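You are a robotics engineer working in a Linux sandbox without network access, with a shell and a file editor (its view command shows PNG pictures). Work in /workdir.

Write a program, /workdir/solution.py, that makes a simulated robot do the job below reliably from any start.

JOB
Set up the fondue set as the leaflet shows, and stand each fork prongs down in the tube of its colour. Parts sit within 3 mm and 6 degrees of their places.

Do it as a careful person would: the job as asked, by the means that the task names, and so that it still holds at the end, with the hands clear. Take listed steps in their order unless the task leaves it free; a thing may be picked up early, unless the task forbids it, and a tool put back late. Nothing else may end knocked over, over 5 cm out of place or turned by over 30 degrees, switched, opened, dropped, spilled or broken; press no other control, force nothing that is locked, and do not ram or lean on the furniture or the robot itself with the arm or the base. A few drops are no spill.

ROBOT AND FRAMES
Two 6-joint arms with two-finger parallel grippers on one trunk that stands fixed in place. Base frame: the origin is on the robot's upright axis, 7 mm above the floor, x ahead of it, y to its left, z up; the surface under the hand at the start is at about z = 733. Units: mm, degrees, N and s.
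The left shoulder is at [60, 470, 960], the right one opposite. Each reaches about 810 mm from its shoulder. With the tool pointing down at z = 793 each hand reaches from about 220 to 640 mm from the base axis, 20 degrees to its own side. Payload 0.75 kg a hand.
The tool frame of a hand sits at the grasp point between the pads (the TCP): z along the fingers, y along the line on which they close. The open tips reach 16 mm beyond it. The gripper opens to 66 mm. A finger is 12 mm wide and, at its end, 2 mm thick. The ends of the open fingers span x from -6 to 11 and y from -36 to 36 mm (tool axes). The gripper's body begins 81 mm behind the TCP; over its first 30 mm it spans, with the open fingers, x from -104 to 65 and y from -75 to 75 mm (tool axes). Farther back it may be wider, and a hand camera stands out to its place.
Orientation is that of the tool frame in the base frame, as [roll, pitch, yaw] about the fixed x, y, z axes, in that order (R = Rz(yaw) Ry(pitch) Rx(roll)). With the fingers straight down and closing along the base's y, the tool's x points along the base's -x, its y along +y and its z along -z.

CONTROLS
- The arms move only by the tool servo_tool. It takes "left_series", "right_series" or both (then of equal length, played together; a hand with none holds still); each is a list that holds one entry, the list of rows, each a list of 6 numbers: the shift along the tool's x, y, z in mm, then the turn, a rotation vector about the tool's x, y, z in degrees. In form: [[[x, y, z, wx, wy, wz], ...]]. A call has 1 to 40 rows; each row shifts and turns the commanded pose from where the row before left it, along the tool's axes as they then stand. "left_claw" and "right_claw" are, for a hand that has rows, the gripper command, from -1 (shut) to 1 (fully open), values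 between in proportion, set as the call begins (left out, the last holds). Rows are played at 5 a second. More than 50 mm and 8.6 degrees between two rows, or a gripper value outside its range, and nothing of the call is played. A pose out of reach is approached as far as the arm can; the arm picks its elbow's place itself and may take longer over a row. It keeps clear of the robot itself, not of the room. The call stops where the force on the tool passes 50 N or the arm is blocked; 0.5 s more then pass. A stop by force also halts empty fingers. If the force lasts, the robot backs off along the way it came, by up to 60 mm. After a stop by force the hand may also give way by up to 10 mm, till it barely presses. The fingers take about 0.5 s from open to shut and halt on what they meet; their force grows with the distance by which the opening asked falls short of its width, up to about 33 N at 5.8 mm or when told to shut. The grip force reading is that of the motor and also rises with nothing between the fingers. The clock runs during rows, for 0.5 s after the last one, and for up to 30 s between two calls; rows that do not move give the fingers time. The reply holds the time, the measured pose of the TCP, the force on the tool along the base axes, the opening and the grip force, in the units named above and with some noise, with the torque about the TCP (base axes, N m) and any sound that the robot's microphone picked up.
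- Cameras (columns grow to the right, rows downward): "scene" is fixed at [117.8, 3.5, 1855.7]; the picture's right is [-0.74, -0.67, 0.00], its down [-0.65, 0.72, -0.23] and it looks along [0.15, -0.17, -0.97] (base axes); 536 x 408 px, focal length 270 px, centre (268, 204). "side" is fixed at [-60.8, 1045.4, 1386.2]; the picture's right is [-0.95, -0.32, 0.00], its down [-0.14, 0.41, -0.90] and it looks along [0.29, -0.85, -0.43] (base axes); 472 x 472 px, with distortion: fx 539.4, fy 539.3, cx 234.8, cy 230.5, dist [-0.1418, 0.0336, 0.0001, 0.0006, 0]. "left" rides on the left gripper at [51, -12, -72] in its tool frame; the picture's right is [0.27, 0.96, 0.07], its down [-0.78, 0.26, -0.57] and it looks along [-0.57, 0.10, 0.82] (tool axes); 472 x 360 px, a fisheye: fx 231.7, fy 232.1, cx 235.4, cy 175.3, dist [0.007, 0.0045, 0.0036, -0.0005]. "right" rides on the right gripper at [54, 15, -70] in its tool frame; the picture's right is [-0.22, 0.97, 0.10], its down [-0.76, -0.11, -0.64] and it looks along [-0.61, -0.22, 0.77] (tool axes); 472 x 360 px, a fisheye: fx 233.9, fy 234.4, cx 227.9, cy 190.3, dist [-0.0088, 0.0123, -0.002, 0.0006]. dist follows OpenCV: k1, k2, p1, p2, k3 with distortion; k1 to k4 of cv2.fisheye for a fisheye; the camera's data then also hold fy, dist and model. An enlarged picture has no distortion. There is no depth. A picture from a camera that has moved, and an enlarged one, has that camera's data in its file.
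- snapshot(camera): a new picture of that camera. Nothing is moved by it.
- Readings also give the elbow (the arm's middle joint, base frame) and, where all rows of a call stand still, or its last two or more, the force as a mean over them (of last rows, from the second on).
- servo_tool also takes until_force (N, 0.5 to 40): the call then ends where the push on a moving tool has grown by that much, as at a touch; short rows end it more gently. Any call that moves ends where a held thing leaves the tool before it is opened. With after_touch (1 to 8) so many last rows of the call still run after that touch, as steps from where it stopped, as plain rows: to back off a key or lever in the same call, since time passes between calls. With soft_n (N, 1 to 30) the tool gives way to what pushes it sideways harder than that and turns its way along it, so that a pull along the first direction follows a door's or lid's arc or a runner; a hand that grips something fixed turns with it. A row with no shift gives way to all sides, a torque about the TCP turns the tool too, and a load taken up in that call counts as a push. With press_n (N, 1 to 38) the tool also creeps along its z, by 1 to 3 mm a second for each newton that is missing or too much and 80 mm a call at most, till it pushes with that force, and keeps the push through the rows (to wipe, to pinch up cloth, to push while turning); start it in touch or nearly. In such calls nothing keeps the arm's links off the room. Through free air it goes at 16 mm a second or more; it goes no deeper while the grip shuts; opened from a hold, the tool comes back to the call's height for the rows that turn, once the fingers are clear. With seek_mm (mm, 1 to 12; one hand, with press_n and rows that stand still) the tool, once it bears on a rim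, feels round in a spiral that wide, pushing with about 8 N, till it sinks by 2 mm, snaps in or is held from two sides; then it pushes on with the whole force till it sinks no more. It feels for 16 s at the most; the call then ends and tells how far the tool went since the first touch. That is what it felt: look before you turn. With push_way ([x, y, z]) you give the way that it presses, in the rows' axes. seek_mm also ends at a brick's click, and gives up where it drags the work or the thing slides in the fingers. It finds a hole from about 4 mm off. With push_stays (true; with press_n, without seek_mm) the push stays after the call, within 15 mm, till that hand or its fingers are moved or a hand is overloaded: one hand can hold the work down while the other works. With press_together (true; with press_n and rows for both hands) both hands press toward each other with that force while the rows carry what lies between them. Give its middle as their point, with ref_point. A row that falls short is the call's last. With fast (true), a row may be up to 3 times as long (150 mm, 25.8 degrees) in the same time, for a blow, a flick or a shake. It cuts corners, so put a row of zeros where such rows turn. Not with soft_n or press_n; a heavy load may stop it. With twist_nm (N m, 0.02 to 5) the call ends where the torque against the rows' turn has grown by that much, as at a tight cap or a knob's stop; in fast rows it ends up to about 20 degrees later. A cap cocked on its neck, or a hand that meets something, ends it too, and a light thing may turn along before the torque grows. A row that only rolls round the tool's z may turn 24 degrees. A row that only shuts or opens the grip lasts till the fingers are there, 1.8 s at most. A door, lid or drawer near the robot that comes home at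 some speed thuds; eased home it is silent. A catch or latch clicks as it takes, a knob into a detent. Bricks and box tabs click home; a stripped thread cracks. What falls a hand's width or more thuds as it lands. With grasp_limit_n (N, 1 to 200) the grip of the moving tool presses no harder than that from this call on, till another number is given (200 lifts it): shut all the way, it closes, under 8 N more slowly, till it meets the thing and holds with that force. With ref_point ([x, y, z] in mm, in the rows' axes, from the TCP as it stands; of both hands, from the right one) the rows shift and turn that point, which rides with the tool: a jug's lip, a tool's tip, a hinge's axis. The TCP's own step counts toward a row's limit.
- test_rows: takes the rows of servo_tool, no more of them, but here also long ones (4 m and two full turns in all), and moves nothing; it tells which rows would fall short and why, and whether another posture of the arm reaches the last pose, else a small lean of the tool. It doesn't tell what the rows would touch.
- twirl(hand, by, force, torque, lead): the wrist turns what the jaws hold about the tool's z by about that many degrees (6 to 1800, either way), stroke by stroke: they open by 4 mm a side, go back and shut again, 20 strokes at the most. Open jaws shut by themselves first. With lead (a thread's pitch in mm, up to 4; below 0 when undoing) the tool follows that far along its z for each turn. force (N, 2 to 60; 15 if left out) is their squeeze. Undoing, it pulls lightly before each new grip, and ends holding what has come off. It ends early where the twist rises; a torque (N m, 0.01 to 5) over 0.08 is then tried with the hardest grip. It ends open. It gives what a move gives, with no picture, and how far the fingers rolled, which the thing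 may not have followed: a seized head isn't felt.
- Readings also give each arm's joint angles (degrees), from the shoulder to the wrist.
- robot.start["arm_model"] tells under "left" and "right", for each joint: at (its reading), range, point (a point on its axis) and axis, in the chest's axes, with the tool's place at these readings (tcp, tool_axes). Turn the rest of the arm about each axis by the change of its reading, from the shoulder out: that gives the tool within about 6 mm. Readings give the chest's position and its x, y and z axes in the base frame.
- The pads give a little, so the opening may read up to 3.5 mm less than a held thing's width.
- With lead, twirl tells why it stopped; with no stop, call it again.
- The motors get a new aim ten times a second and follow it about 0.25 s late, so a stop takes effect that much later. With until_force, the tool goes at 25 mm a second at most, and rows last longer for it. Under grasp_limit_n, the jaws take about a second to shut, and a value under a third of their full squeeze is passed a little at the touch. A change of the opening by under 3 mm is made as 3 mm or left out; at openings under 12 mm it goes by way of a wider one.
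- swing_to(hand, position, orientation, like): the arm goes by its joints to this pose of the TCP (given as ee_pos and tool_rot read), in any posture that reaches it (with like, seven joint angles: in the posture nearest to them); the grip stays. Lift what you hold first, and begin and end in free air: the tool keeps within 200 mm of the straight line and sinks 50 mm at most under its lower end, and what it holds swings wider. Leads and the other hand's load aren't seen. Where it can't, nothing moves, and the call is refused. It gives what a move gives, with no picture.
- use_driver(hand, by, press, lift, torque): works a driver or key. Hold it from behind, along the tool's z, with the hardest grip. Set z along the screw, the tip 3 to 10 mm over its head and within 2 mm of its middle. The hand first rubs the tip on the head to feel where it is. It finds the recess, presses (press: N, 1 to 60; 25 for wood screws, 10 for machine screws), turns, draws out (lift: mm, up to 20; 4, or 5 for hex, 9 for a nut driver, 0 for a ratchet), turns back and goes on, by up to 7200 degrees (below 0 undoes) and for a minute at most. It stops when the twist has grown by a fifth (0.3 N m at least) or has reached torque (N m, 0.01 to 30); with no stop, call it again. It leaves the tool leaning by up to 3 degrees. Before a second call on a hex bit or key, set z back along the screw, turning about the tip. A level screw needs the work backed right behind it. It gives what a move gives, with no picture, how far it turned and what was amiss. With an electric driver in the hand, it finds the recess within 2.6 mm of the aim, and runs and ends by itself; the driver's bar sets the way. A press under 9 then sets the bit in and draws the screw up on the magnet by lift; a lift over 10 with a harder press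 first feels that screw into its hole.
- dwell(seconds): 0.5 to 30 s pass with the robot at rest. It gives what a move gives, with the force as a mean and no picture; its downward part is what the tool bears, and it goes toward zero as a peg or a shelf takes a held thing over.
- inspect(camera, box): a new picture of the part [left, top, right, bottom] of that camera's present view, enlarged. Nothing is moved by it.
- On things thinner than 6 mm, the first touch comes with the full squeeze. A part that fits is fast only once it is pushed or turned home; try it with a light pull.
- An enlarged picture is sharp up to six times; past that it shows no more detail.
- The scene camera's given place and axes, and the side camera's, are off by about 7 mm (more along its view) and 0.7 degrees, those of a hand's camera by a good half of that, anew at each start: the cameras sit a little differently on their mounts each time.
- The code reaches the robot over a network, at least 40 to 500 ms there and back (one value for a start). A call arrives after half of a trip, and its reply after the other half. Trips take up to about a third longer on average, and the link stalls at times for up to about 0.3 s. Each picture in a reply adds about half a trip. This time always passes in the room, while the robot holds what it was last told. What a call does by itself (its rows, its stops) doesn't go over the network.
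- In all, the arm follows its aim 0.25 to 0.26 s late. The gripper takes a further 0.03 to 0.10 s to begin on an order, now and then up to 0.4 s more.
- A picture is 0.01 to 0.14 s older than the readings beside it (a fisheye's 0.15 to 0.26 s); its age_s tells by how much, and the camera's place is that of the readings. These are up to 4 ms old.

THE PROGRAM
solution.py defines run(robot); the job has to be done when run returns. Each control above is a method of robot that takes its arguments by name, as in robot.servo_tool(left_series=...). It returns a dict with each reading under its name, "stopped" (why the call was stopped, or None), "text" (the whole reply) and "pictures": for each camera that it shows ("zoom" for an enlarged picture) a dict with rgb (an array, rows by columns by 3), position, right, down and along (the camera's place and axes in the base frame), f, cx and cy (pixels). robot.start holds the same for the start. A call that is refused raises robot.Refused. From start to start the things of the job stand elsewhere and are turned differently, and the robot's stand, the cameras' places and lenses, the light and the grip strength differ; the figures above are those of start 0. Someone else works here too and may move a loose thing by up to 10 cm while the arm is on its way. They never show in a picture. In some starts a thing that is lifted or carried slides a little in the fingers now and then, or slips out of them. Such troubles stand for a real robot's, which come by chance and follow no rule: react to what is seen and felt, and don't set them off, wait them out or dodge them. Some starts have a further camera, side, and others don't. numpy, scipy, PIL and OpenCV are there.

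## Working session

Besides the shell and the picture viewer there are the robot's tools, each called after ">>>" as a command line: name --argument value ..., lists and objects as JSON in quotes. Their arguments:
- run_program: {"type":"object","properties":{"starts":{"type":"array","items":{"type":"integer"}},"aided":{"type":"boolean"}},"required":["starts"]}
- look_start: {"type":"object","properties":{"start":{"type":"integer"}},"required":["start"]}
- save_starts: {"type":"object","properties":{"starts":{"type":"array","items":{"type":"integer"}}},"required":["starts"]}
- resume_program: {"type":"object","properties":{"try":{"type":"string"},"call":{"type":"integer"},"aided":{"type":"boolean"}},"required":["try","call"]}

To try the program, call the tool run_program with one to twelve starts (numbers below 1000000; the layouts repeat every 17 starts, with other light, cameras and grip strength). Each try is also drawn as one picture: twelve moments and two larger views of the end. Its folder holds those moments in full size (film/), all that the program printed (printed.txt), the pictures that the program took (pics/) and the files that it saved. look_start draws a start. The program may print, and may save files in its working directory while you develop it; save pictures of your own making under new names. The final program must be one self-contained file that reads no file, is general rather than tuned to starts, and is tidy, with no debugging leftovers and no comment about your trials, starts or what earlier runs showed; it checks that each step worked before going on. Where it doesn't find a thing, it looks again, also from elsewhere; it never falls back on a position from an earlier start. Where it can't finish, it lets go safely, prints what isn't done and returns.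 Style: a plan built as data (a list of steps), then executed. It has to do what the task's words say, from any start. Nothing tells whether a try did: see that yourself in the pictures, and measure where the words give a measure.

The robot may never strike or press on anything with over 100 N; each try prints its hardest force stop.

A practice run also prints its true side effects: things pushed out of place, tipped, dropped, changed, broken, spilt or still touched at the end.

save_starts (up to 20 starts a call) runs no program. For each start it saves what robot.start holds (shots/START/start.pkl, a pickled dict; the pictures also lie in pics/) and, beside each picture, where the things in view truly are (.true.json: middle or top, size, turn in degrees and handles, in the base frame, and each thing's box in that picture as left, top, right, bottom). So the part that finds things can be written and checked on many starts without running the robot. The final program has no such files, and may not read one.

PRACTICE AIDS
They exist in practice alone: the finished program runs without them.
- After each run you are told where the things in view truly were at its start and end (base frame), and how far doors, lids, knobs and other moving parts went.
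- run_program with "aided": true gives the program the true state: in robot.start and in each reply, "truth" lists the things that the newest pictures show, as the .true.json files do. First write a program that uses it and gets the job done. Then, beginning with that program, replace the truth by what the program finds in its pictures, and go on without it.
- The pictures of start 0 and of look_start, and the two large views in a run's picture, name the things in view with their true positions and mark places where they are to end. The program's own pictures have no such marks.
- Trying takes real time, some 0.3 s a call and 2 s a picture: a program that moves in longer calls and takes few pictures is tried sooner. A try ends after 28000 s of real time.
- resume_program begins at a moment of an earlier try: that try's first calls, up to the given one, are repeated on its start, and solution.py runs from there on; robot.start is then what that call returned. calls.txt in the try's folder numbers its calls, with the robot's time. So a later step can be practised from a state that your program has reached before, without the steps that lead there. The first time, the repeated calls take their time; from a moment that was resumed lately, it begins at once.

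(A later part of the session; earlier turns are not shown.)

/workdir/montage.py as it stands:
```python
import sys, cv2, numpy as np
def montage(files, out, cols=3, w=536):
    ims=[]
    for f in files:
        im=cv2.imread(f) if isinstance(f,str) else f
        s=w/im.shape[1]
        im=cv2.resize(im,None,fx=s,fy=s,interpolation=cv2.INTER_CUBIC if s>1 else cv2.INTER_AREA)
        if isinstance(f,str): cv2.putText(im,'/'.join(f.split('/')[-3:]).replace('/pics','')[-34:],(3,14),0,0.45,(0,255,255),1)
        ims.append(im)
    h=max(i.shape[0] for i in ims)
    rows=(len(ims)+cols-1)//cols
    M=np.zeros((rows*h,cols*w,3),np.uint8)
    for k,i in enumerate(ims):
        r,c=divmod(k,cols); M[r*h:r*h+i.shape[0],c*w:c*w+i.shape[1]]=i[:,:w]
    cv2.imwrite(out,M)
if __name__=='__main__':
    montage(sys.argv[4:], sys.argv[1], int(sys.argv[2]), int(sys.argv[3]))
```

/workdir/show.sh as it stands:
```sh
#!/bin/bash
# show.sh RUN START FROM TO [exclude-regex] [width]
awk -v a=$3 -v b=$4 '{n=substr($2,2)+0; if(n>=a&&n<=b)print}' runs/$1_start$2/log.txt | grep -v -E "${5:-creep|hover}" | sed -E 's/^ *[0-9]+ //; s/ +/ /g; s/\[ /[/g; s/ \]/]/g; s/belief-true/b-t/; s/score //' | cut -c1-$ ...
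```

```bash
cd /workdir && ./show.sh 056 114 499 740 "creep|survey" 190
```

```text
#499 MOVE iron ring left cost 8.9 grasp 95 [467.7 -38.1 747.6] real 913
#500 travel left err [-1. -1.4 -0.3] q [-25 41 82 -31 56 -86] open 42.1
#503 pic 109 iron ring 0.78 len 239 d [0.5 0.9 0.1 0.1 -0.2 0.1] 
#503 pic 110 iron ring 0.82 len 293 d [0. 0. -0. -0. -0. 0.] 
#503 iron ring tilt 0.1 true [-348.1 -60.9 14.5] yaw -146 tilt 0 b-t [-1. -3. -0.2]
#505 hover 13 [-1.1 0.2 12.3]
#508 pic 111 iron ring 0.79 len 228 d [0.1 0. 0.1 0. -0.1 0.] 
#508 pic 112 iron ring 0.83 len 124 d [0. 0. 0.1 -0. 0.1 0.] 
#508 iron ring tilt 0.1 true [-348.1 -60.9 14.5] yaw -146 tilt 0 b-t [-1. -3. -0.2]
#510 hover 4 [-1.1 0.2 2.7]
#511 sink [-0.1 -0.2 -1.2]
#512 grip 0 -> 26.0 21.1
#513 straight err [2.9 -0.4 0.9] 0.7 open 26.0
#516 pic 113 iron ring 0.23 len 133 d [0.1 0.6 0.7 -1.1 0.8 -0.2] MISS
#516 pic 114 iron ring 0.50 len 103 d [2.2 -0.1 -10.4 2.2 -6. 0.7] 
#516 iron ring tilt 5.9 true [-350.1 -61.9 37.5] yaw -146 tilt 18 b-t [-0.5 0.3 13.3]
#517 STOPPED [3.9, -3.0, -0.4] [37.0, 42.0, 0.0, 82.6, 32.6, 40.8, 98.4] 0.0
#517 REGAIN left [0.1 0. -0.1 0. -0.1 -0.2 -0. 0.1 -0. 0.1 0.1 0.1]
#518 TROUBLE the left arm was stopped (stopped in row 9 (left hand): the held thing left the tool; the commanded pose is now the measured one)
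#519 grip 12.0 -> 12.0 0.0
#533 find iron ring (array([525.6, 78.3, 749.2]), 4, 'true [-276.6 -90.2 9.5] yaw -132 tilt 5 b-t [0.4 -2.1 2.3]')
#533 MOVE iron ring left cost 8.1 grasp 102 [467.9 -37.9 747.6] real 965
#534 travel left err [1.1 -1.4 2.1] q [-39 41 81 -22 44 65] open 42.1
#536 pic 116 iron ring 0.76 len 572 d [0.2 -0.6 -2.1 -1.3 0.2 -0.] 
#536 iron ring tilt 5.3 true [-276.6 -90.2 9.5] yaw -132 tilt 5 b-t [-0.4 -1.7 0.2]
#539 hover 13 [0.1 -0.1 14.]
#542 pic 117 iron ring 0.70 len 153 d [-0.1 -0.1 0. -0.1 -0. 0.] 
#542 pic 118 iron ring 0.74 len 632 d [0. -0. 0. -0. -0. -0.] 
#542 iron ring tilt 5.4 true [-276.6 -90.2 9.5] yaw -132 tilt 5 b-t [-0.4 -1.6 0.2]
#544 hover 4 [0.6 0.2 3.6]
#547 sink [0.7 0. 3.8]
#547 TROUBLE the fingers don't get down to the iron ring
#548 straight err [-2.9 1.1 -3.2] 0.7 open 42.1
#562 MOVE iron ring left cost 9.5 grasp 150 [477.9 -17.8 747.5] real 1007
#564 travel left err [0.4 0. 0.5] q [-44 42 83 40 45 109] open 42.1
#566 pic 120 iron ring 0.78 len 517 d [0. 0.6 0.1 0. 0. 0.] 
#566 iron ring tilt 5.4 true [-276.6 -90.2 9.5] yaw -132 tilt 5 b-t [-0.3 -1.7 0.3]
#570 hover 13 [-0.1 0.4 12.7]
#573 pic 121 iron ring 0.79 len 373 d [-0. -0.1 0.2 -0.1 0.1 0.] 
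#573 pic 122 iron ring 0.78 len 205 d [-0. -0. -0.1 -0. 0. 0.] 
#573 iron ring tilt 5.5 true [-276.6 -90.2 9.5] yaw -132 tilt 5 b-t [-0.3 -1.7 0.3]
#576 hover 4 [0. 0.4 3.5]
#578 sink [0.3 -0.7 0.8]
#579 grip 0 -> 26.3 21.0
#580 STOPPED [-1.7, 1.2, 0.7] [44.1, 40.7, 0.0, 83.0, -39.3, 43.9, -109.2] 0.0
#580 REGAIN left [0.1 -0. 0.1 -0.2 -0.3 0.2 0. 0. -0.1 -0. 0. -0.]
#581 TROUBLE the left arm was stopped (stopped in row 15 (left hand): the held thing left the tool; the commanded pose is now the measured one)
#582 grip 12.0 -> 12.0 0.1
#597 find iron ring (array([529. , 63.3, 747.3]), 4, 'true [-261.5 -86.4 9.5] yaw -132 tilt 6 b-t [0.3 -2.5 0.3]')
#597 MOVE iron ring left cost 7.5 grasp 101 [467.8 -37.9 747.5] real 1062
#598 travel left err [-1.3 -1.7 2.3] q [-37 42 82 -40 42 79] open 42.1
#600 pic 124 iron ring 0.80 len 575 d [0.4 0.1 0.3 1.6 -0.1 -0.] 
#600 iron ring tilt 5.7 true [-261.5 -86.4 9.5] yaw -132 tilt 6 b-t [0.2 -2.4 0.5]
#602 hover 13 [-0.2 -0.2 12.9]
#605 pic 125 iron ring 0.77 len 575 d [-0. 0.4 0. 0. -0. 0.1] 
#605 pic 126 iron ring 0.77 len 95 d [-0.2 0.1 0. 0. -0. -0.] 
#605 iron ring tilt 5.8 true [-261.5 -86.4 9.5] yaw -132 tilt 6 b-t [0.1 -2.4 0.5]
#607 hover 4 [0.1 0.7 3.]
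#608 sink [-0.3 0.1 -0.5]
#609 grip 0 -> 26.0 21.4
#610 straight err [2.3 -2.5 11.] 1.5 open 15.9
#613 pic 127 iron ring 0.13 len 225 d [-0.7 1.5 -1.8 1.3 -0.2 -1.3] MISS
#613 pic 128 iron ring 0.05 len 34 d [0.2 0.3 -0.2 -0. -0.2 0.] MISS
#613 iron ring tilt 4.7 true [-263.3 -70.4 2.5] yaw -135 tilt 0 b-t [5.3 -15.8 66.2]
#615 pic 129 iron ring 0.12 len 234 d [-1.4 2.2 -1.9 1. -0.3 -1.7] MISS
#615 pic 130 iron ring 0.52 len 50 d [6.8 -6.6 -4. -17.4 -14.9 3.2] 
#615 iron ring tilt 27.6 true [-263.3 -70.4 2.5] yaw -135 tilt 0 b-t [-4.9 -16.8 64.9]
#615 TROUBLE the iron ring can't be put down the way it is held
#616 grip 12.0 -> 12.0 0.0
#630 find iron ring (array([542.3, 63.7, 751.6]), 0, 'true [-263.3 -70.4 2.5] yaw -135 tilt 0 b-t [2.6 -5. 11.5]')
#630 find wooden rest NOT FOUND
#630 MOVE iron ring left cost 7.1 grasp 134 [467.7 -37. 747.7] real 1132
#631 travel left err [0.6 -0.4 2.7] q [-44 43 83 49 37 -79] open 42.1
#633 pic 132 iron ring 0.14 len 236 d [-0.5 -1.7 -1.3 -0.1 -0.1 -0.5] MISS
#633 iron ring tilt 0.3 true [-263.3 -70.4 2.5] yaw -135 tilt 0 b-t [2.6 -5. 11.5]
#634 pic 133 iron ring 0.83 len 271 d [-3.7 2.3 -11.5 0.3 0.3 0.1] 
#634 iron ring tilt 0.2 true [-263.3 -70.4 2.5] yaw -135 tilt 0 b-t [-0.4 -1.8 0.]
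#636 hover 13 [0.3 -0.5 13.4]
#639 pic 134 iron ring 0.80 len 87 d [-0.3 -0.4 0.2 -0. 0.1 -0.1] 
#639 pic 135 iron ring 0.91 len 85 d [0. -0. -0. -0. 0. 0.] 
#639 iron ring tilt 0.2 true [-263.3 -70.4 2.5] yaw -135 tilt 0 b-t [-0.6 -2.1 0.1]
#645 hover 4 [0.3 -0.4 5.5]
#648 sink [1.2 -0.4 5.9]
#648 TROUBLE the fingers don't get down to the iron ring
#649 straight err [-5.2 4.3 -10.] 1.5 open 42.1
#663 find wooden rest NOT FOUND
#663 MOVE iron ring left cost 18.7 grasp 124 [507.6 3.2 747.7] DRAG real 1194
#664 travel left err [-1.6 1.2 -1.3] q [-37 46 75 -27 47 67] open 42.1
#666 pic 137 iron ring 0.80 len 568 d [-0.4 -0.2 -0.2 -0.1 -0. 0.1] 
#666 iron ring tilt 0.1 true [-263.3 -70.4 2.5] yaw -135 tilt 0 b-t [-0.8 -2.1 -0.]
#668 hover 13 [0.6 1.2 13.5]
#671 pic 138 iron ring 0.80 len 161 d [0.1 -0.4 -0. -0. -0. 0.] 
#671 pic 139 iron ring 0.80 len 643 d [-0.1 -0. 0.1 -0. 0. -0.] 
#671 iron ring tilt 0.0 true [-263.3 -70.4 2.5] yaw -135 tilt 0 b-t [-0.8 -2.3 0.]
#672 hover 4 [-0.4 0.5 2.7]
#676 sink [-1.2 0.7 1.1]
#677 grip 0 -> 26.0 20.7
#678 straight err [0. 1.6 -3.7] 0.2 open 26.0
#679 STOPPED [4.8, -7.2, -0.9] [50.9, 49.5, 0.0, 71.0, 5.0, 29.3, -9.3] 0.0
#679 REGAIN left [-0. -0.1 -0.2 0.1 0.2 -0.4 0. 0.1 0.1 0.1 0.1 0.1]
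#680 TROUBLE the left arm was stopped (stopped in row 7 (left hand): the held thing left the tool; the commanded pose is now the measured one)
#681 grip 12.0 -> 12.0 0.0
#682 straight err [1. -1.1 -1.5] 0.4 open 12.0
#684 pic 140 iron ring 0.77 len 885 d [-0.7 -14.6 1.2 1.6 -1.4 6.4] 
#684 iron ring tilt 6.4 true [-212.9 -104.3 10.5] yaw -98 tilt 7 b-t [-0.1 -1.9 -0.5]
#686 MOVE iron ring left cost 7.1 grasp 51 [474.2 -30.1 747.8] real 1254
#687 travel left err [-0.5 0.2 2.] q [-43 45 78 -35 38 -114] open 42.1
#690 pic 141 iron ring 0.81 len 240 d [-0. -0.4 0.1 -0. 0. 0.1] 
#690 pic 142 iron ring 0.79 len 282 d [-0. 0.1 0.2 0.2 -0.1 0.1] 
#690 iron ring tilt 6.5 true [-212.9 -104.3 10.5] yaw -98 tilt 7 b-t [-0.3 -1.8 -0.3]
#693 hover 13 [-0.4 0.1 13.8]
#696 pic 143 iron ring 0.79 len 289 d [0.2 -0.1 -0.2 0. -0. -0.] 
#696 pic 144 iron ring 0.80 len 138 d [-0. -0. 0.1 0.1 -0. 0.] 
#696 iron ring tilt 6.6 true [-212.9 -104.3 10.5] yaw -98 tilt 7 b-t [-0.4 -1.9 -0.4]
#699 hover 4 [-1. 0.2 5.3]
#700 sink [0.3 0.8 0.4]
#701 grip 0 -> 26.0 20.8
#702 STOPPED [1.0, 0.6, -0.5] [42.9, 44.0, 0.0, 78.2, 34.5, 37.0, 113.7] 0.0
#702 REGAIN left [-0. -0. 0. 0.3 0. -0.2 0. 0. -0. 0. 0.1 -0.2]
#703 TROUBLE the left arm was stopped (stopped in row 15 (left hand): the held thing left the tool; the commanded pose is now the measured one)
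#704 grip 12.0 -> 12.0 0.0
#718 find iron ring (array([518.1, 6.3, 751.8]), 0, 'true [-219.6 -92.2 2.5] yaw -102 tilt 0 b-t [2.6 -4.3 11.4]')
#718 find wooden rest NOT FOUND
#718 MOVE blue fork left cost 4.4 grasp 16 [374.6 72.3 743.5] real 1312
#719 travel left err [0.1 0.4 1.7] q [-33 21 115 2 46 -118] open 23.9
#721 COLOUR blue True 0.37 hand
#721 pic 146 blue fork 0.37 len 209 d [-1.7 -0.4 0.8 -0.1 0.1 0.] 
#721 blue fork tilt 89.9 true [-401.4 -247. 5.5] yaw -5 tilt 90 b-t [-1.5 -2.4 -0.7]
#723 hover 13 [1.3 0.5 13.7]
#725 pic 147 blue fork 0.49 len 185 d [-0.1 -0.9 0.5 -0.2 0. 0.1] 
#725 blue fork tilt 89.9 true [-401.4 -247. 5.5] yaw -5 tilt 90 b-t [-2.1 -3.3 -0.8]
#729 hover 4 [-0.7 -0.6 3.4]
#730 sink [1.9 -0.2 0.4]
#731 grip 0 -> 11.4 21.1
#732 straight err [0.3 -0.2 0.4] 0.4 open 11.4
#735 pic 148 blue fork 1.00 len 36 d [1.9 0.1 -1.8 0.2 -0. -0.4] 
#735 pic 149 blue fork 0.93 len 78 d [-0.2 -0.1 -0.2 -0.1 0.3 -0.1] 
#735 blue fork tilt 89.8 true [-402.4 -246. 51.5] yaw -116 tilt 90 b-t [0.8 -2.5 0.3] inhand [163.2 -0.3 11.9] sd [2. 0.6 0.3]
#737 travel left err [0.3 -1. 0.8] q [-56 50 63 3 69 44] open 11.4
#740 pic 150 blue fork 0.99 len 38 d [0.2 0. -0. -0. -0.1 0.2] 
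#740 pic 151 blue fork 0.96 len 81 d [-0.4 -0.3 0. -0.1 0. -0.3] 
#740 blue fork tilt 90.2 true [-275.2 -239.2 42.5] yaw -95 tilt 90 b-t [0.9 -1.7 -0.9] inhand [163.1 0.2 12.1] sd [2.2 0.6 0.4]
```

```bash
cd /workdir && cat src/j_work.py src/k_main.py
```

```text
# ---------------------------------------------------------------------------
# Skills: calibrating, finding, picking, placing and recovering
# ---------------------------------------------------------------------------

# Where a part is offered in turn until it goes in: along and across the hand, in units of the step's play.
OFFERS = ((0, 0), (0, 0), (1, 0), (-1, 0), (0, 1), (0, -1), (2, 0), (-2, 0), (0, 2), (0, -2), (3, 0), (-3, 0))
# The parts of the table at which a hand's camera looks for a thing that doesn't show from above.
LOOKOUTS = ((420, -200), (420, 150), (400, -480), (400, 400), (620, -300), (620, 100))


@dataclass(eq=False)
class Step:
    """One part and its place on the slab."""
    text: str
    parts: list             # any loose one of these serves
    place: np.ndarray
    depth: float            # how far the part sinks into, or over, what takes it
    stage: int = 0          # the steps of one stage may come in any order
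    guides: tuple = ()      # the steps whose parts take this one
    after: tuple = ()       # other steps that have to be done first
    play: float = 1.0       # by how many millimetres an offer is moved after one that failed
    allowed: tuple = (3.0, 6.0)     # how far off, and how far turned, it may seem; more if its place holds it captive
    part: Thing = None      # the part that is in the place
    riders: tuple = ()      # the steps whose parts are resting on it
    tries: int = 0
    done: bool = False

    def error(self):
        """How far the part is from its place, as a share of what is allowed."""
        off, kind = inverse(self.place) @ self.part.local, self.part.kind
        yaw = wrap(yaw_of(off), kind.period) if kind.period and not kind.slender else 0.0
        aside = max(norm(apply(off - HERE, share * kind.shape.middle * [1, 1, 0])[:2]) for share in (0, 1))
        distance = math.hypot(aside, max(off[2, 3], 0.3 * -off[2, 3]))
        return max(distance / self.allowed[0], math.hypot(tilt_of(off), yaw) / self.allowed[1])

    def passes(self):
        """Whether the part is well within its limits; with each try, less is asked."""
        return self.error() < 0.6 + 0.05 * self.tries


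class Worker:
    def __init__(self, robot):
        self.robot, self.world = robot, World(robot)
        self.planner = Planner(self.world)
        self.shunned = []       # the grasps that were tried since a step last went well
        self.slides_left = 4

    # Getting about

    @staticmethod
    def parking(arm):
        return flat(230, 680 * arm.sign, 1080, 50 * arm.sign) @ turn(1, 180)

    def go(self, arm, tool):
        if not arm.friction.plausible:
            arm.regain()
        path, arm.ceiling = self.planner.route(arm, tool), -np.inf
        arm.follow(path)

    def travel(self, arm, tool):
        """Takes a hand to a pose; the other one gets out of the way unless it holds something."""
        other = self.world.other_arm(arm)
        if not other.held:
            self.park(other)
        self.go(arm, tool)
        arm.ceiling = tool[2, 3]

    def park(self, *arms):
        """Parks these hands, the highest first."""
        for arm in sorted(arms, key=lambda arm: -arm.hand.pose[2, 3]):
            if not arm.parked:
                self.go(arm, self.parking(arm))
                arm.parked = True

    def swing_away(self, arm):
        """Parks a hand that is high above the table, from any posture."""
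        arm.swing(self.parking(arm))
        arm.parked = True

    def go_to_see(self, arm, points, distances, seen_from=(), apart=None, along=np.zeros(3)):
        views = self.planner.viewpoints(arm, points, distances, seen_from, apart, along)
        if len(views):
            self.travel(arm, views[0])
        return len(views) > 0

    # Finding things

    def prepare(self):
        """Finds the things and calibrates the arms; returns the tube of each colour."""
        world = self.world
        for arm in world.arms:
            self.swing_away(arm)
        world.survey()
        self.locate([world.slab])
        for arm in world.arms:
            self.calibrate(arm)
        shot = self.look_over()
        self.locate([world.slab])
        self.planner.mark_ground()
        return world.tube_colours(shot)

    def calibrate(self, arm):
        """Learns how the camera sits from the fingers, and the errors of the joints from views of the slab."""
        world, seen_from, misses, mounted = self.world, [], 0, False
        while len(seen_from) < 3 + misses:
            points = apply(world.slab.pose, SLAB.points)
            if not self.go_to_see(arm, points[::20], (170, 230, 300), seen_from, world.slab):
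                break
            mounted = mounted or self.find_mount(arm)
            seen_from.append(arm.joints)
            shot = world.shots(arm, points, 1)[0]
            fit = world.measure(shot, world.slab, news=False)
            if mounted and fit.score > SEEN + max(0.06 - 0.03 * misses, 0):
                world.absorb(shot, world.slab, fit)
            elif (misses := misses + 1) > 3 or not world.still_there(world.slab):
                raise Trouble(f"the {arm.side} camera doesn't show the {'slab' if mounted else 'fingers'}")

    def find_mount(self, arm):
        """Seeks the fingers at many distances from their camera; tells whether one pose fits at three openings."""
        world, shots, sightings = self.world, [], []
        for opening in (30, 42, 54):
            arm.grip(opening, 5)
            ends = [(x, y * (opening / 2 + 10), z) for x, z in ((-8, 0), (10, FINGER_TIP + 12)) for y in (-1, 1)]
            shots += world.shots(arm, apply(arm.hand.pose, ends), 1)
            sightings.append(Sighting(shots[-1].image, seen_fingers(arm.opening)))
        arm.grip(WIDEST)
        expected, doubt = inverse(arm.camera.local), world.belief.doubt(arm.hand, arm.camera)
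        layer = loose((4, 4, 1, 0.4, 0.4, 0.4), arm.camera.local)
        starts = [sighting.fit(shift(z=depth) @ expected, layer, 2).at
                  for depth, sighting in zip(np.linspace(-21, 21, 29), itertools.cycle(sightings))]
        fits = max(([sighting.settle(start, expected, doubt, 3.5) for sighting in sightings] for start in starts),
                   key=lambda fits: sum(fit.score for fit in fits))
        if np.mean([fit.score for fit in fits]) < SEEN + 0.1:
            return False
        shot, fit = min(zip(shots, fits), key=lambda pair: sum(gap(pair[1].at, other.at)[0] for other in fits))
        world.absorb(shot, arm.hand, fit)
        return True

    def locate(self, parts):
        """One of these that is loose and whose place is known; if there is none, the hands' cameras search."""
        world, parts = self.world, [part for part in parts if not part.seated]
        for x, y in LOOKOUTS:
            if any(part.located for part in parts):
                break
            arm = next(arm for arm in world.arms if arm.sign * y > 0)
            area = apply(world.table.pose, [(x + dx, y + dy, 0) for dx in (-60, 60) for dy in (-60, 60)])
            if self.go_to_see(arm, area, (260, 330)):
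                world.search(world.top_shot_by(arm), parts)
        found = [part for part in parts if part.located]
        if not found:
            raise Trouble(f"the {parts[0].name} is nowhere to be seen")
        return found[0]

    @staticmethod
    def near(thing, point, reach=110):
        points = apply(thing.pose, thing.kind.points)
        return points[np.linalg.norm(points - point, axis=1) < reach]

    # Picking

    def look_at_loose(self, arm, thing, tool):
        """Measures a thing that is about to be gripped; if it doesn't show, it may lie higher, lower or askew."""
        world = self.world
        holders = [(world.block, world.nudge(world.block))] if thing.parent is world.block else []
        askew = loose((3, 3, 8, 6, 6, 0), upright_at(thing.pose, thing.shape.middle))
        for jolt in (world.nudge(thing), world.nudge(thing) + askew):
            if world.look(arm, self.near(thing, tool[:3, 3]), holders + [(thing, jolt)])[thing].good:
                return
        thing.missed.append(thing.middle)
        raise Trouble(f"the {thing.name} isn't where it was")

    def seize(self, thing, move):
        """Brings the fingers round a thing and shuts them."""
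        arm, grasp = move.arm, move.grasp

        def tool():
            return thing.pose @ move.spin @ grasp.at

        arm.claw = grasp.opening
        self.travel(arm, shift(z=HOVER) @ tool())
        self.look_at_loose(arm, thing, tool())
        arm.hover(tool(), TIPS, 13, 1.5)
        self.look_at_loose(arm, thing, tool())
        arm.hover(tool(), TIPS, 4, 1.2)
        if arm.sink(tool(), TIPS) > 3.2:
            raise Trouble(f"the fingers don't get down to the {thing.name}")
        arm.grip(0)
        if arm.empty or not -4.5 < arm.opening - grasp.width < 3:
            arm.grip(grasp.opening)
            thing.missed.append(thing.middle)
            raise Trouble(f"the fingers didn't close on the {thing.name}")

    def draw_in_slab(self):
        """Slides the slab nearer if it has been pushed out of the arms' reach."""
        world, slab = self.world, self.locate([self.world.slab])
        while self.slides_left and (move := self.planner.slab_move()):
            self.slides_left -= 1
            self.seize(slab, move)
            arm, start = move.arm, move.arm.hand.pose
            with contextlib.suppress(Trouble):
                arm.straight(move.spot @ inverse(slab.pose) @ start, 3)
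                arm.relax()
            arm.grip(move.grasp.opening)
            slab.put(world.table, shift(*arm.offset(start, TIPS)[:2]) @ slab.local, loose((5, 5, 0.2, 0.1, 0.1, 6)))
            self.recover()
            self.look_over()
            self.locate([slab])

    def pick(self, thing, move):
        arm = move.arm
        self.seize(thing, move)
        self.take(arm, thing, move)
        *corners, top = self.planner.hoist(arm)
        arm.straight(top, 0.3 * arm.pace, corners)
        self.look_in_hand(arm)

    def drag(self, thing, move):
        """Raises one side of a thing that lies flat, and drags it to where that side is propped up."""
        arm = move.arm
        self.seize(thing, move)
        self.take(arm, thing, move)
        arm.load(thing.kind.mass / 2)
        *corners, end = np.array([thing.pose, *move.track]) @ self.planner.raised(thing.kind, move.grasp)
        arm.straight(end, 7, corners)
        with contextlib.suppress(Trouble):
            arm.sink(move.spot @ move.grasp.at, TIPS, 2)
        self.leave(arm, move.spot)

    def take(self, arm, thing, move):
        """From now on the thing rides in the hand. The pads have centred it, and may have turned a thin wall."""
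        local, spin = inverse(arm.hand.pose) @ thing.pose @ move.spin, adjoint(inverse(move.spin))
        doubt = spin @ self.world.belief.doubt(thing, arm.hand) @ spin.T
        doubt += loose((0.4, 0.6, 0.4, 1, 0.5, 1 if move.grasp.width > 6 else 3.5), move.grasp.at @ shift(z=10))
        local[1, 3] -= (local @ move.grasp.at)[1, 3]
        arm.held, arm.source = thing, (thing.parent, thing.pose)
        thing.put(arm.hand, local, doubt)
        thing.seated, thing.missed = False, []
        arm.load(thing.kind.mass)

    @staticmethod
    def slide(arm):
        """The covariance of a slide in the fingers. A fork's swing can be told only if its prongs are in view."""
        thing = arm.held
        turns = (1, 5 if arm.faces(thing.local[None, :3, 3])[0] else 0.7, 1) if thing.kind.slender else (3, 5, 1.5)
        return loose((3, 0.4, 3, *turns), inverse(thing.local) @ shift(z=10))

    def look_in_hand(self, arm):
        thing, slide = arm.held, self.slide(arm)
        sinking = loose((0, 0, 12, 0, 0, 0), upright_at(thing.pose, thing.shape.middle))
        for reach, jolt in ((110, slide), (155, 6 * slide), (155, 3 * slide + sinking)):
            if self.world.look(arm, self.near(thing, arm.hand.pose[:3, 3], reach), [(thing, jolt)])[thing].good:
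                return
        raise Trouble(f"the {thing.name} doesn't sit in the hand as it should")

    # Placing

    def set_down(self, arm, places, costs=0.0):
        """Sets the held thing down at the best of these places on the table."""
        thing, place = arm.held, self.planner.place_for(arm, places, 35, costs)
        self.travel(arm, shift(z=35) @ place @ inverse(thing.local))
        fit = self.world.look(arm, self.near(thing, arm.hand.pose[:3, 3], 190), [(thing, self.slide(arm))])[thing]
        tool = self.planner.place_for(arm, place[None], 35) @ inverse(thing.local)
        if fit.good:
            arm.hover(tool, TIPS, 8, 3)
        if arm.sink(tool, TIPS, -1) > 15 and fit.good:
            raise Trouble(f"the {thing.name} doesn't get down to the table")
        self.leave(arm, place)

    def leave(self, arm, place):
        """Lets go of a thing that has been set down, and measures how it has settled."""
        thing = arm.held
        self.let_go(arm, place, self.world.table)
        self.world.look(arm, self.near(thing, arm.hand.pose[:3, 3], 190), [(thing, self.world.nudge(thing))])

    def target_of(self, step):
        """The step's place, shifted toward the parts that take it."""
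        shifts = [(guide.part.local - guide.place)[:2, 3] for guide in step.guides]
        return self.world.slab.pose @ shift(*np.mean([(0, 0), *shifts], 0)) @ step.place

    def look_at_place(self, arm, step, height):
        """Measures the held part, and then its foot against what takes it, with every camera that is near."""
        world, thing, slide = self.world, arm.held, self.slide(arm)
        takers, found = [world.slab] + [guide.part for guide in step.guides], set()
        if thing.kind.slender:
            self.look_in_hand(arm)
        reach, around, slide = (50, 30, 0.3 * slide) if thing.kind.slender else (190, 80, slide)
        lookers = [looker for looker in (world.other_arm(arm), arm) if not looker.parked]
        for looker in lookers:
            points = np.vstack([self.near(thing, thing.pose[:3, 3] + max(step.depth - height, 0) * UP, reach),
                                self.near(world.slab, apply(self.target_of(step), step.depth * UP), around)])
            things = [(taker, None if taker in found else world.nudge(taker, 2, 1)) for taker in takers]
            fits = world.look(looker, points, things + [(thing, slide)])
            found |= {seen for seen, fit in fits.items() if fit.good}
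        if found.isdisjoint(takers) and not fits[world.slab].hidden:
            raise Trouble("the slab isn't where it was")
        if thing not in found:
            self.look_in_hand(arm)

    def post_spotter(self, arm, place):
        """Brings the other hand to where its camera will see the foot of the held part at this place."""
        world, spotter, outline = self.world, self.world.other_arm(arm), arm.held.kind.points
        points = apply(place, outline[outline[:, 2] < 65])
        with contextlib.suppress(NoWay):
            if self.go_to_see(spotter, points[some(len(points), 40)], (200, 260, 320), apart=arm.held,
                              along=arm.hand.pose[:3, 1]):
                world.look(spotter, self.near(world.slab, place[:3, 3], 200), [(world.slab, None)], 1)

    @staticmethod
    def entered(thing, target, depth):
        """Whether a part is down in what takes it, and neither caught on its rim nor beside it."""
        rises = apply(thing.pose - target, thing.kind.sole)[:, 2]
        return rises.max() < np.clip(0.7 * depth, 4.5, 10) and norm(apply(thing.pose - target, depth * UP)[:2]) < 7

    def insert(self, arm, step):
        """Brings the held part down into its place and lets go."""
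        thing, rise, target = arm.held, step.depth + 25, self.target_of(step)
        spin = inverse(target) @ self.planner.place_for(arm, target @ thing.kind.turns, rise)

        def aim(along=0, across=0):
            tool = self.target_of(step) @ spin @ inverse(thing.local)
            aside = step.play * (across * tool[:3, 1] + along * np.cross(tool[:3, 1], UP))
            return shift(*aside[:2]) @ tool, thing.local[:3, 3]

        self.travel(arm, shift(z=rise) @ aim()[0])
        self.post_spotter(arm, shift(z=step.depth + 5) @ target @ spin)
        self.look_at_place(arm, step, rise)
        for offer in OFFERS:
            self.planner.place_for(arm, (self.target_of(step) @ spin)[None], rise)
            arm.hover(*aim(), step.depth + 7, 1.5)
            self.look_at_place(arm, step, step.depth + 7)
            arm.hover(*aim(*offer), step.depth + 2.5, 0.7)
            height = arm.sink(*aim(*offer), 0.15 * step.depth if thing.kind.level else 0.8)
            if height < 15:
                self.look_at_place(arm, step, height)
                if self.entered(thing, self.target_of(step) @ spin, step.depth):
                    break
        else:
            raise Trouble(f"the {thing.name} doesn't go into its place")
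        if thing.kind.level:
            self.centre(arm, step, aim)
        self.let_go(arm, self.target_of(step) @ spin, self.world.slab)

    def centre(self, arm, step, aim):
        """Eases the held part, which is down in its place, to the middle of it. A heavy one is slid there."""
        kind = arm.held.kind
        for lift, tolerance in zip((2, 3.5, 4.5), min(step.allowed[0] / 3, 3) * np.array([1.0, 1.3, 1.6])):
            if kind.mass > 0.15:
                arm.load(0.4 * kind.mass)
                arm.ease(*aim(), 0.7 * tolerance)
            else:
                arm.hover(*aim(), lift, 0.7 * tolerance, 5, free=False)
            arm.sink(*aim(), 0.4)
            self.look_at_place(arm, step, 0)
            if norm(arm.offset(*aim())[:2]) < tolerance:
                break

    def let_go(self, arm, target, onto):
        """Opens the fingers and lifts the hand clear."""
        thing = arm.held
        arm.load(0.0)
        turned = turn(2, yaw_of(thing.pose @ inverse(target))) @ target
        place = pose([*thing.pose[:2, 3], target[2, 3]], turned[:3, :3])
        arm.held, doubt = None, 0.3 + 0.12 * tilt_of(place) * thing.kind.thin
        thing.put(onto, inverse(onto.pose) @ place, loose((0, 0, doubt, doubt, doubt, 0), upright_at(place, (0, 0, 0))))
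        thing.loosen(self.world.nudge(thing, 1, 1.5))
        arm.grip(min(arm.opening + RELEASE, WIDEST))
        top = apply(place, thing.kind.points)[:, 2].max()
        arm.straight(shift(z=max(HOVER, top + 20 - apply(arm.hand.pose, TIPS)[2])) @ arm.hand.pose, 10)

    def look_at_seated(self, arm, thing, place):
        """Measures a part that was put in its place, from other sides if a camera misses it."""
        world, seen_from = self.world, []
        if thing.kind.slender:
            thing.loosen(loose((1, 1, 0.5, 3, 3, 10), shift(z=25)))
        settling = loose((3, 3, 3, 3, 3, 3 if thing.kind.period else 0))
        while True:
            points = self.near(thing, thing.middle)
            fits = [world.look(looker, points, [(world.slab, None), (thing, settling)])[thing]
                    for looker in (world.other_arm(arm), arm) if not looker.parked]
            disputed = any(fit.score < SEEN / 2 and not fit.hidden for fit in fits) and not seen_from
            if any(fit.good for fit in fits) and not disputed:
                self.bed(thing, place)
                return
            seen_from.append(arm.joints)
            if len(seen_from) > 2 or not self.go_to_see(arm, points[::5], (110, 160), seen_from, thing):
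                thing.lose()
                raise Trouble(f"the {thing.name} didn't stay in its place")

    def bed(self, thing, place):
        """A part that seems to be about as low as its place, or lower, rests on what takes it."""
        if thing.local[2, 3] - place[2, 3] < 1.2:
            at = shift(z=place[2, 3] - thing.local[2, 3]) @ thing.local
            self.world.belief.absorb(thing, self.world.slab, at, np.diag([0, 0, 10, 0, 0, 0]))

    def recheck(self, step):
        """Whether a part that seemed to be out of its place passes when it is seen from near by."""
        thing = step.part
        arm = min(self.world.arms, key=lambda arm: gap(arm.shoulder, thing.pose)[0])
        thing.loosen(self.world.nudge(thing, 1, 1.5))
        if self.go_to_see(arm, self.near(thing, thing.middle)[::5], (110, 160), apart=thing):
            self.look_at_seated(arm, thing, step.place)
        return step.passes()

    def straighten(self, step):
        """Turns a part in its place, together with the parts that rest on it."""
        world, move = self.world, self.planner.slide_for(step.part, self.target_of(step))
        if not move:
            raise Trouble(f"there is no way to grip the {step.part.name}")
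        arm = move.arm
        self.seize(step.part, move)
        arm.hover(self.target_of(step) @ move.grasp.at, TIPS, 0, 0.6, 4, free=False)
        arm.relax()
        arm.grip(move.grasp.opening)
        change, parts = step.place @ inverse(step.part.local), [each.part for each in (step, *step.riders)]
        for part in parts:
            part.put(world.slab, change @ part.local, world.nudge(part, 1, 2))
        self.back_off(arm)
        shown = [(world.slab, None)] + [(part, world.nudge(part, 2, 4)) for part in parts if part.kind.has_handle]
        world.look(arm, self.near(step.part, step.part.middle), shown)

    def install(self, step):
        """Carries out one step, by way of the table if no single grasp serves."""
        self.draw_in_slab()
        if step.part and self.recheck(step):
            return
        if step.riders:
            self.straighten(step)
            return
        thing = step.part or self.locate(step.parts)
        for _ in range(4):
            self.park(*self.world.arms)
            move = self.planner.move_for(thing, self.target_of(step), step.depth + 25, self.shunned)
            self.shunned.append(move.grasp)
            if move.spot is None:
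                self.pick(thing, move)
                self.insert(move.arm, step)
                self.look_at_seated(move.arm, thing, step.place)
                thing.seated, step.part, self.shunned = True, thing, []
                return
            if move.track:
                self.drag(thing, move)
            else:
                self.pick(thing, move)
                self.set_down(move.arm, move.spot @ thing.kind.turns)
            self.shunned.pop()
        raise Trouble(f"the {thing.name} doesn't come within reach of its place")

    # Recovering

    def look_over(self):
        self.park(*self.world.arms)
        return self.world.survey()

    @staticmethod
    def back_off(arm):
        """Lifts a hand to the height from which it came down, and notes if it has lost its load."""
        if arm.held and arm.empty:
            arm.load(0.0)
            arm.held.lose()
            arm.held = None
        if not arm.held and not arm.claw:
            arm.grip(arm.opening + RELEASE)
        rise, arm.ceiling = arm.ceiling - arm.hand.pose[2, 3], -np.inf
        if rise > 5:
            arm.straight(shift(z=rise) @ arm.hand.pose, 10)

    def put_back(self, arm):
        """Sets the held thing down where it was taken, or on free table near there."""
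        thing, (support, source) = arm.held, arm.source
        places, costs = self.planner.free_places(thing)
        costs += np.linalg.norm(carried(places, thing.shape.middle[None])[:, 0] - apply(source, thing.shape.middle),
                                axis=1) / 150
        if support is self.world.table:
            places, costs = np.concatenate([places, [source]]), np.append(costs, 0)
        turns = thing.kind.turns
        self.set_down(arm, (places[:, None] @ turns).reshape(-1, 4, 4), np.repeat(costs, len(turns)))

    def recover(self):
        """After a trouble: both hands empty and parked."""
        arms = sorted((arm for arm in self.world.arms if not arm.parked), key=lambda arm: bool(arm.held))
        for arm in arms:
            self.back_off(arm)
        for arm in arms:
            if arm.held:
                self.put_back(arm)
            self.park(arm)

    def retreat(self):
        """The last resort: a hand lowers what it holds until it bears on something, lets go, rises and swings away."""
        for arm in self.world.arms:
            start, table = arm.hand.pose, self.world.table.pose[2, 3]
            if arm.held:
                thing = arm.held
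                with contextlib.suppress(Trouble):
                    arm.sink(shift(z=table - apply(thing.pose, thing.kind.points)[:, 2].min()) @ start, TIPS)
                arm.load(0.0)
                arm.held = None
                thing.put(self.world.table, inverse(self.world.table.pose) @ thing.pose, loose((5, 5, 5, 5, 5, 5)))
                arm.grip(arm.opening + RELEASE)
            if not arm.parked:
                with contextlib.suppress(Trouble):
                    for rise in np.arange(40, table + 320 - start[2, 3], 40):
                        arm.straight(shift(z=rise) @ start)
                self.swing_away(arm)


# ---------------------------------------------------------------------------
# The plan, and carrying it out
# ---------------------------------------------------------------------------

TRIES = 6


def make_plan(world, tubes):
    """The steps of the leaflet. Sockets and tubes are filled from the far side to the near one."""
    def farness(place):
        return -norm((world.slab.pose @ place)[:2, 3] - world.arms[0].shoulder[:2, 3])

    seat = SEAT @ FLOOR
    cup = Step("set the burner cup in its seat", [world.cup], seat @ turn(2, -15), 6, 1)
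    tin = Step("put the fuel tin in the cup", [world.tin], seat @ shift(z=4), 18, 2, (cup,), allowed=(6, 6))
    cover = Step("put the cover on the burner", [world.cover], seat @ flat(0, 0, 22, 15), 10, 3, (cup, tin))
    legs = [Step("stand a leg in its socket", world.legs, socket @ FLOOR, 23, 4, allowed=(7, 12))
            for socket in sorted(SOCKETS, key=farness)]
    ring = Step("set the iron ring on the legs", [world.ring], seat @ shift(z=80), 9, 5, tuple(legs),
                (cup, cover), allowed=(3, 4))
    pot = Step("set the caquelon on the ring", [world.pot], seat @ shift(z=85), 7, 6, (ring,))
    forks = [Step(f"stand the {fork.name} in its tube", [fork], tubes[fork.colour] @ FLOOR, 70, 7,
                  play=3.0, allowed=(25, 20))
             for fork in sorted(world.forks, key=lambda fork: farness(tubes[fork.colour]))]
    return [cup, tin, cover, *legs, ring, pot, *forks]


def attempt(worker, action, *arguments):
    """The result of an action, or None after a trouble, from which the worker then recovers."""
    troubles = (Trouble, worker.robot.Refused, np.linalg.LinAlgError)
    try:
        return action(*arguments)
    except troubles as trouble:
        print(f"Trouble: {trouble}.")
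    for remedy in (worker.recover, worker.recover, worker.recover, worker.retreat):
        with contextlib.suppress(*troubles):
            remedy()
            break
    return None


def judge(plan):
    """A step is done if its part is in its place. One that is only just within its limits
    is done anew while tries are left and it can still be moved."""
    for step in reversed(plan):
        if step.part and step.part.seated:
            step.riders = tuple(later for later in plan if later.part and step in later.guides)
            pinned = (any(later.part and step in later.after for later in plan)
                      or bool(step.riders) and not step.part.kind.has_handle)
            step.done = pinned or step.tries == TRIES or step.passes()
        else:
            step.part, step.riders, step.done = None, (), False


def next_step(plan):
    ready = [step for step in plan
             if not step.done and step.tries < TRIES and all(other.done for other in step.guides + step.after)]
    return min(ready, key=lambda step: (step.stage, step.tries // 2), default=None)


def run(robot):
    worker = Worker(robot)
    tubes = next(filter(None, (attempt(worker, worker.prepare) for _ in range(TRIES))), None)
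    if not tubes:
        print("Not done: everything, since the slab wasn't found.")
        return
    plan = make_plan(worker.world, tubes)
    while step := next_step(plan):
        step.tries += 1
        attempt(worker, worker.install, step)
        attempt(worker, worker.look_over)
        judge(plan)
    undone = [step.text for step in plan if not step.part or step.error() > 1]
    print("Not done: " + "; ".join(undone) + "." if undone else "The fondue set is set up.")
```

```bash
cd /workdir && python montage.py m.png 4 400 runs/056_start114/o{109,110,111,112,113,114,116,117,121,127,134,140}.jpg && cat src/c_parts.py
```

```text
# ---------------------------------------------------------------------------
# The parts of the set: their shapes, and the ways to grip them
# ---------------------------------------------------------------------------

HERE = np.eye(4)
FINGER_TIP, FINGER_MIDDLE, FINGER_HALF = 16.0, 3.0, 5.7
TIPS = np.array([FINGER_MIDDLE, 0, FINGER_TIP])
WIDEST = 66.0
RISKY = 20.0        # the cost of lifting a thing that may well slip


@dataclass
class Grasp:
    """The tool's pose in the part's frame, the width gripped, and the opening that passes over it."""
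    at: np.ndarray
    width: float
    opening: float
    cost: float
    firm: bool = True


def pinches(point, closing, down, width, opening, depth, leans, cost=0.0):
    """Grasps of a point that lean from the direction down, with the finger tips so deep beyond it."""
    found = []
    for y, lean in itertools.product((unit(closing), -unit(closing)), leans):
        slant = math.radians(min(abs(lean), 35))
        inset = (depth - FINGER_HALF * math.sin(slant)) / math.cos(slant)
        frame = pose(point, np.c_[np.cross(y, down), y, down])
        at = frame @ turn(1, lean) @ shift(-FINGER_MIDDLE, 0, inset - FINGER_TIP)
        found.append(Grasp(at, width, opening, cost + (lean / 40) ** 2))
    return found


def all_round(grasps, angles):
    return [replace(grasp, at=turn(2, angle) @ grasp.at) for angle in angles for grasp in grasps]


@dataclass
class Kind:
    name: str
    shape: Shape
    rests: tuple = (HERE,)      # the poses in which it lies on a table
    period: float = 360.0       # the turn about its z that leaves it as it was
    mass: float = 0.0
    level: bool = True          # whether it is carried without being tipped
    anchor: tuple = (0, 0, 0)   # the point by which it is searched for
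    slender: bool = False       # whether it is guided by a look at its foot, and may end turned any way
    has_handle: bool = False    # whether it is round but for a handle
    lookalikes: tuple = ()      # steps that leave most of its outline as it was
    thin: bool = False          # whether it is hard to grip where it lies flat
    variants: tuple = ()        # other shapes that it may show in the same pose
    grasps: list = field(default_factory=list)

    def __post_init__(self):
        self.points = self.shape.surface(5.0)
        self.sole = 0.85 * self.points[self.points[:, 2] < 1.5]
        self.grips = np.array([grasp.at for grasp in self.grasps])
        pitch = self.period if self.period and not self.slender else 15
        self.turns = np.array([turn(2, angle) for angle in np.arange(0, 360, pitch)])


def twists(angles):
    return tuple(np.array([0, 0, 0, 0, 0, angle]) for angle in angles)


def rises(heights):
    return tuple(np.array([0, 0, height, 0, 0, 0]) for height in heights)


def burner_handle(z):
    return (Block((-2.8, -50.3, z - 1.5), (2.8, -34, z + 1.5), fillet=0.01),
            Block((-5.7, -88, z - 5.1), (5.7, -50.3, z + 5.1), fillet=2))


def fork_shape(angle):
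    """A fork whose prongs are turned by this angle against the faces of its handle."""
    long, at = ((0, 4), (1, 5), (2, 6), (3, 7)), turn(2, angle)
    return Shape(Block((-6, -6, 180), (6, 6, 205), fillet=2), Block((-6, -6, 125), (6, 6, 180), fillet=2),
                 Round(HERE, 38, 125, 2, edges="flank bottom"),
                 Wedge((30, -4, 4, -0.9, 0.9), (40, -2, 2, -0.9, 0.9), long, at),
                 Wedge((26, -1.5, 1.5, -0.9, 0.9), (30, -1.5, 1.5, -0.9, 0.9), ((0, 1), (2, 3)), at),
                 *[Wedge((0, 3.2, 3.5, -0.9, 0.9), (30, 1.25, 4, -0.9, 0.9), (*long, (1, 2)), at @ turn(2, half))
                   for half in (0, 180)], clarity=0.82)


def ring_pinches():
    """Grasps across the ring's band. Firm ones reach below it. Where it lies flat, only the fingers' tips
    can bite, with one corner if they lean, and that corner is brought onto the x axis."""
    firm, weak = (pinches((64, 0, 2.5), X_AXIS, -UP, 28, 42, depth, FAR_LEANS) for depth in (8, 3.9))
    return firm + [replace(g, at=turn(2, np.clip(12 * g.at[1, 2], -4, 4)) @ g.at, cost=RISKY + 10 * g.cost, firm=False)
                   for g in weak]


X_AXIS, Y_AXIS = np.eye(3)[:2]
LEANS = (-40, -30, -20, -10, 0, 10, 20, 30, 40)
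HANDLE_TWISTS = twists((-12, -8, -4, 4, 8, 12))
FAR_LEANS = (-56, -47, -38, -27, -14, 0, 14, 27, 38, 47, 56)
SLAB_CORNER, BLOCK_CORNER = (140, 90, 15), (62, 26, 25)
SEAT = shift(-45, 0, 15)
SOCKETS = [SEAT @ polar(66, angle) for angle in (90, 210, 330)]
TUBES = [shift(112, y, 15) for y in (-66, -22, 22, 66)]
BLOCK_HOLES = [shift(x, 0, 5) for x in (-42, 0, 42)]
FLOOR = shift(z=2)      # of the seat, the sockets and the tubes
POT_HANDLE = shift(-70, 0, 49.6) @ turn(1, -84.4)
POT_WALL = turn(1, 3.6)[:3, :3]

SLAB = Kind("slab", Shape(
    Block((-140, -90, 0), SLAB_CORNER),
    Round(SEAT, 0, 6.3, 39, bore=35, edges="bore"), Round(SEAT, 6.3, 8, 39, bore=36.5, edges="top bore"),
    *[Round(at, 0, 23.9, 10, bore=6.3, edges="bore flank") for at in SOCKETS],
    *[Round(at, 23.9, 25, 10, bore=7.5, edges="top bore") for at in SOCKETS],
    *[Round(at, 0, 58, 7.8, bore=4.8, edges="flank") for at in TUBES],
    *[Round(at, 58, 70, 9.2, bore=4.8, edges="bottom flank bore") for at in TUBES],
    *[Round(at, 70, 72, 9.2, bore=7, edges="top bore") for at in TUBES]),
    grasps=[grasp for at, angle in itertools.product(SOCKETS, range(0, 180, 20))
            for grasp in pinches(apply(at, 15 * UP), turn(2, angle)[:3, 0], -UP, 20, 32, 7, LEANS,
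                                 norm(at[:2, 3]) / 20)])

CUP = Kind("burner cup", Shape(
    Round(HERE, 1, 22, 34, bore=31.1), Round(HERE, 0, 4, 33, edges=""), *burner_handle(14.4)),
    mass=0.03, has_handle=True, lookalikes=HANDLE_TWISTS,
    grasps=pinches((0, -64, 14.4), X_AXIS, -UP, 11.4, 26, 9, LEANS)
    + all_round(pinches((32, 0, 17), X_AXIS, -UP, 4, 18, 6, LEANS, 1.0), range(-30, 211, 30)))

TIN = Kind("fuel tin", Shape(Round(HERE, 0, 28, 29.25), Round(HERE, 27, 28, 27.05, edges="top")),
           period=0, mass=0.03, grasps=pinches((0, 0, 25), Y_AXIS, -UP, 59, WIDEST, 4.5, LEANS))

COVER = Kind("burner cover", Shape(
    Round(HERE, 0, 15, 34, bore=13), *[Round(polar(22, a), 14, 15, 3.35, edges="top") for a in range(0, 360, 45)],
    *burner_handle(9.5)),
    mass=0.02, has_handle=True, lookalikes=HANDLE_TWISTS,
    grasps=pinches((0, -64, 9.5), X_AXIS, -UP, 11.4, 26, 7.5, LEANS)
    + all_round(pinches((22.8, 0, 13), X_AXIS, -UP, 22, 33, 2.5, LEANS, 2.0), range(-45, 226, 45)))

LEG = Kind("stove leg", Shape(
    Round(HERE, 0, 80, 6), Round(HERE, 80, 87, 3.4, edges="flank"), Round(HERE, 87, 89, 3.4, 1.3, edges="top flank")),
    rests=(HERE, shift(z=6) @ turn(1, 90) @ shift(z=-44)), period=0, mass=0.02, level=False,
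    lookalikes=rises(range(-20, 11, 3)),
    grasps=pinches((0, 0, 68), Y_AXIS, -UP, 12, 26, 7, (-65, -50, -40, -30, -20, 20, 30, 40, 50, 65))
    + pinches((0, 0, 66), Y_AXIS, -X_AXIS, 12, 26, 4.5, (-45, -35, 35, 45), 2.0))

RING = Kind("iron ring", Shape(
    Round(HERE, 0, 5, 78, bore=50), *[Round(polar(66, a), 4, 5, 4, edges="top") for a in (90, 210, 330)]),
    period=120, mass=0.13, lookalikes=twists(range(-58, 60, 4)), thin=True,
    grasps=all_round(ring_pinches(), (-15, 15, 45, 75)))

POT = Kind("caquelon", Shape(
    Round(HERE, 0, 7.3, 57, 60.7, edges="bottom flank"),
    Round(HERE, 7.3, 29, 60.7, 71.8, bore=61.5, edges="flank top"),
    Round(HERE, 29, 63.6, 71.8, 74, bore=70.9, edges="top bore flank"),
    Round(POT_HANDLE, 3, 22.3, 5.9, edges="flank"), Round(POT_HANDLE, 22.3, 82.8, 8.9)),
    mass=0.21, has_handle=True, lookalikes=HANDLE_TWISTS,
    grasps=all_round(pinches((71.9, 0, 54), POT_WALL @ X_AXIS, POT_WALL @ -UP, 3, 24, 10, FAR_LEANS),
                     range(-135, 136, 15)))

FORK = Kind("fork", fork_shape(0), rests=(shift(z=6) @ turn(1, -90) @ shift(z=-102.5),), period=90, mass=0.01,
            level=False, anchor=(0, 0, 192.5), slender=True, variants=(fork_shape(90),),
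            grasps=pinches((0, 0, 158), Y_AXIS, -X_AXIS, 12, 24, 4.3, range(-40, 41, 8))
            + pinches((0, 0, 150), Y_AXIS, -X_AXIS, 12, 22, 2, range(-30, 31, 10), 2.0))

CAP = np.outer(range(184, 203, 2), UP)      # points of a fork's coloured end

BLOCK = Kind("leg block", Shape(Block((-62, -26, 0), BLOCK_CORNER)), period=180)

REST = Kind("wooden rest", Shape(
    Block((-40, -75, 0), (-30, 75, 12)), Block((30, -75, 0), (40, 75, 12)), Block((-30, -7, 0), (30, 7, 5))),
    period=180)

LEAFLET = Kind("leaflet", Shape(Block((-210, 0, -2), (210, 297, 0), turn(0, 62), fillet=0.01),
                                Block((59, 13, 0), (166, 82, 0.1), turn(0, 62), fillet=0.01)))

# The forks' caps and the tubes' collars against grey, as logarithms: red over green, and yellow over blue.
COLOURS = {"red": (0.74, 0.5), "yellow": (0.04, 0.76), "green": (-0.45, 0.12), "blue": (-0.29, -0.52)}
```

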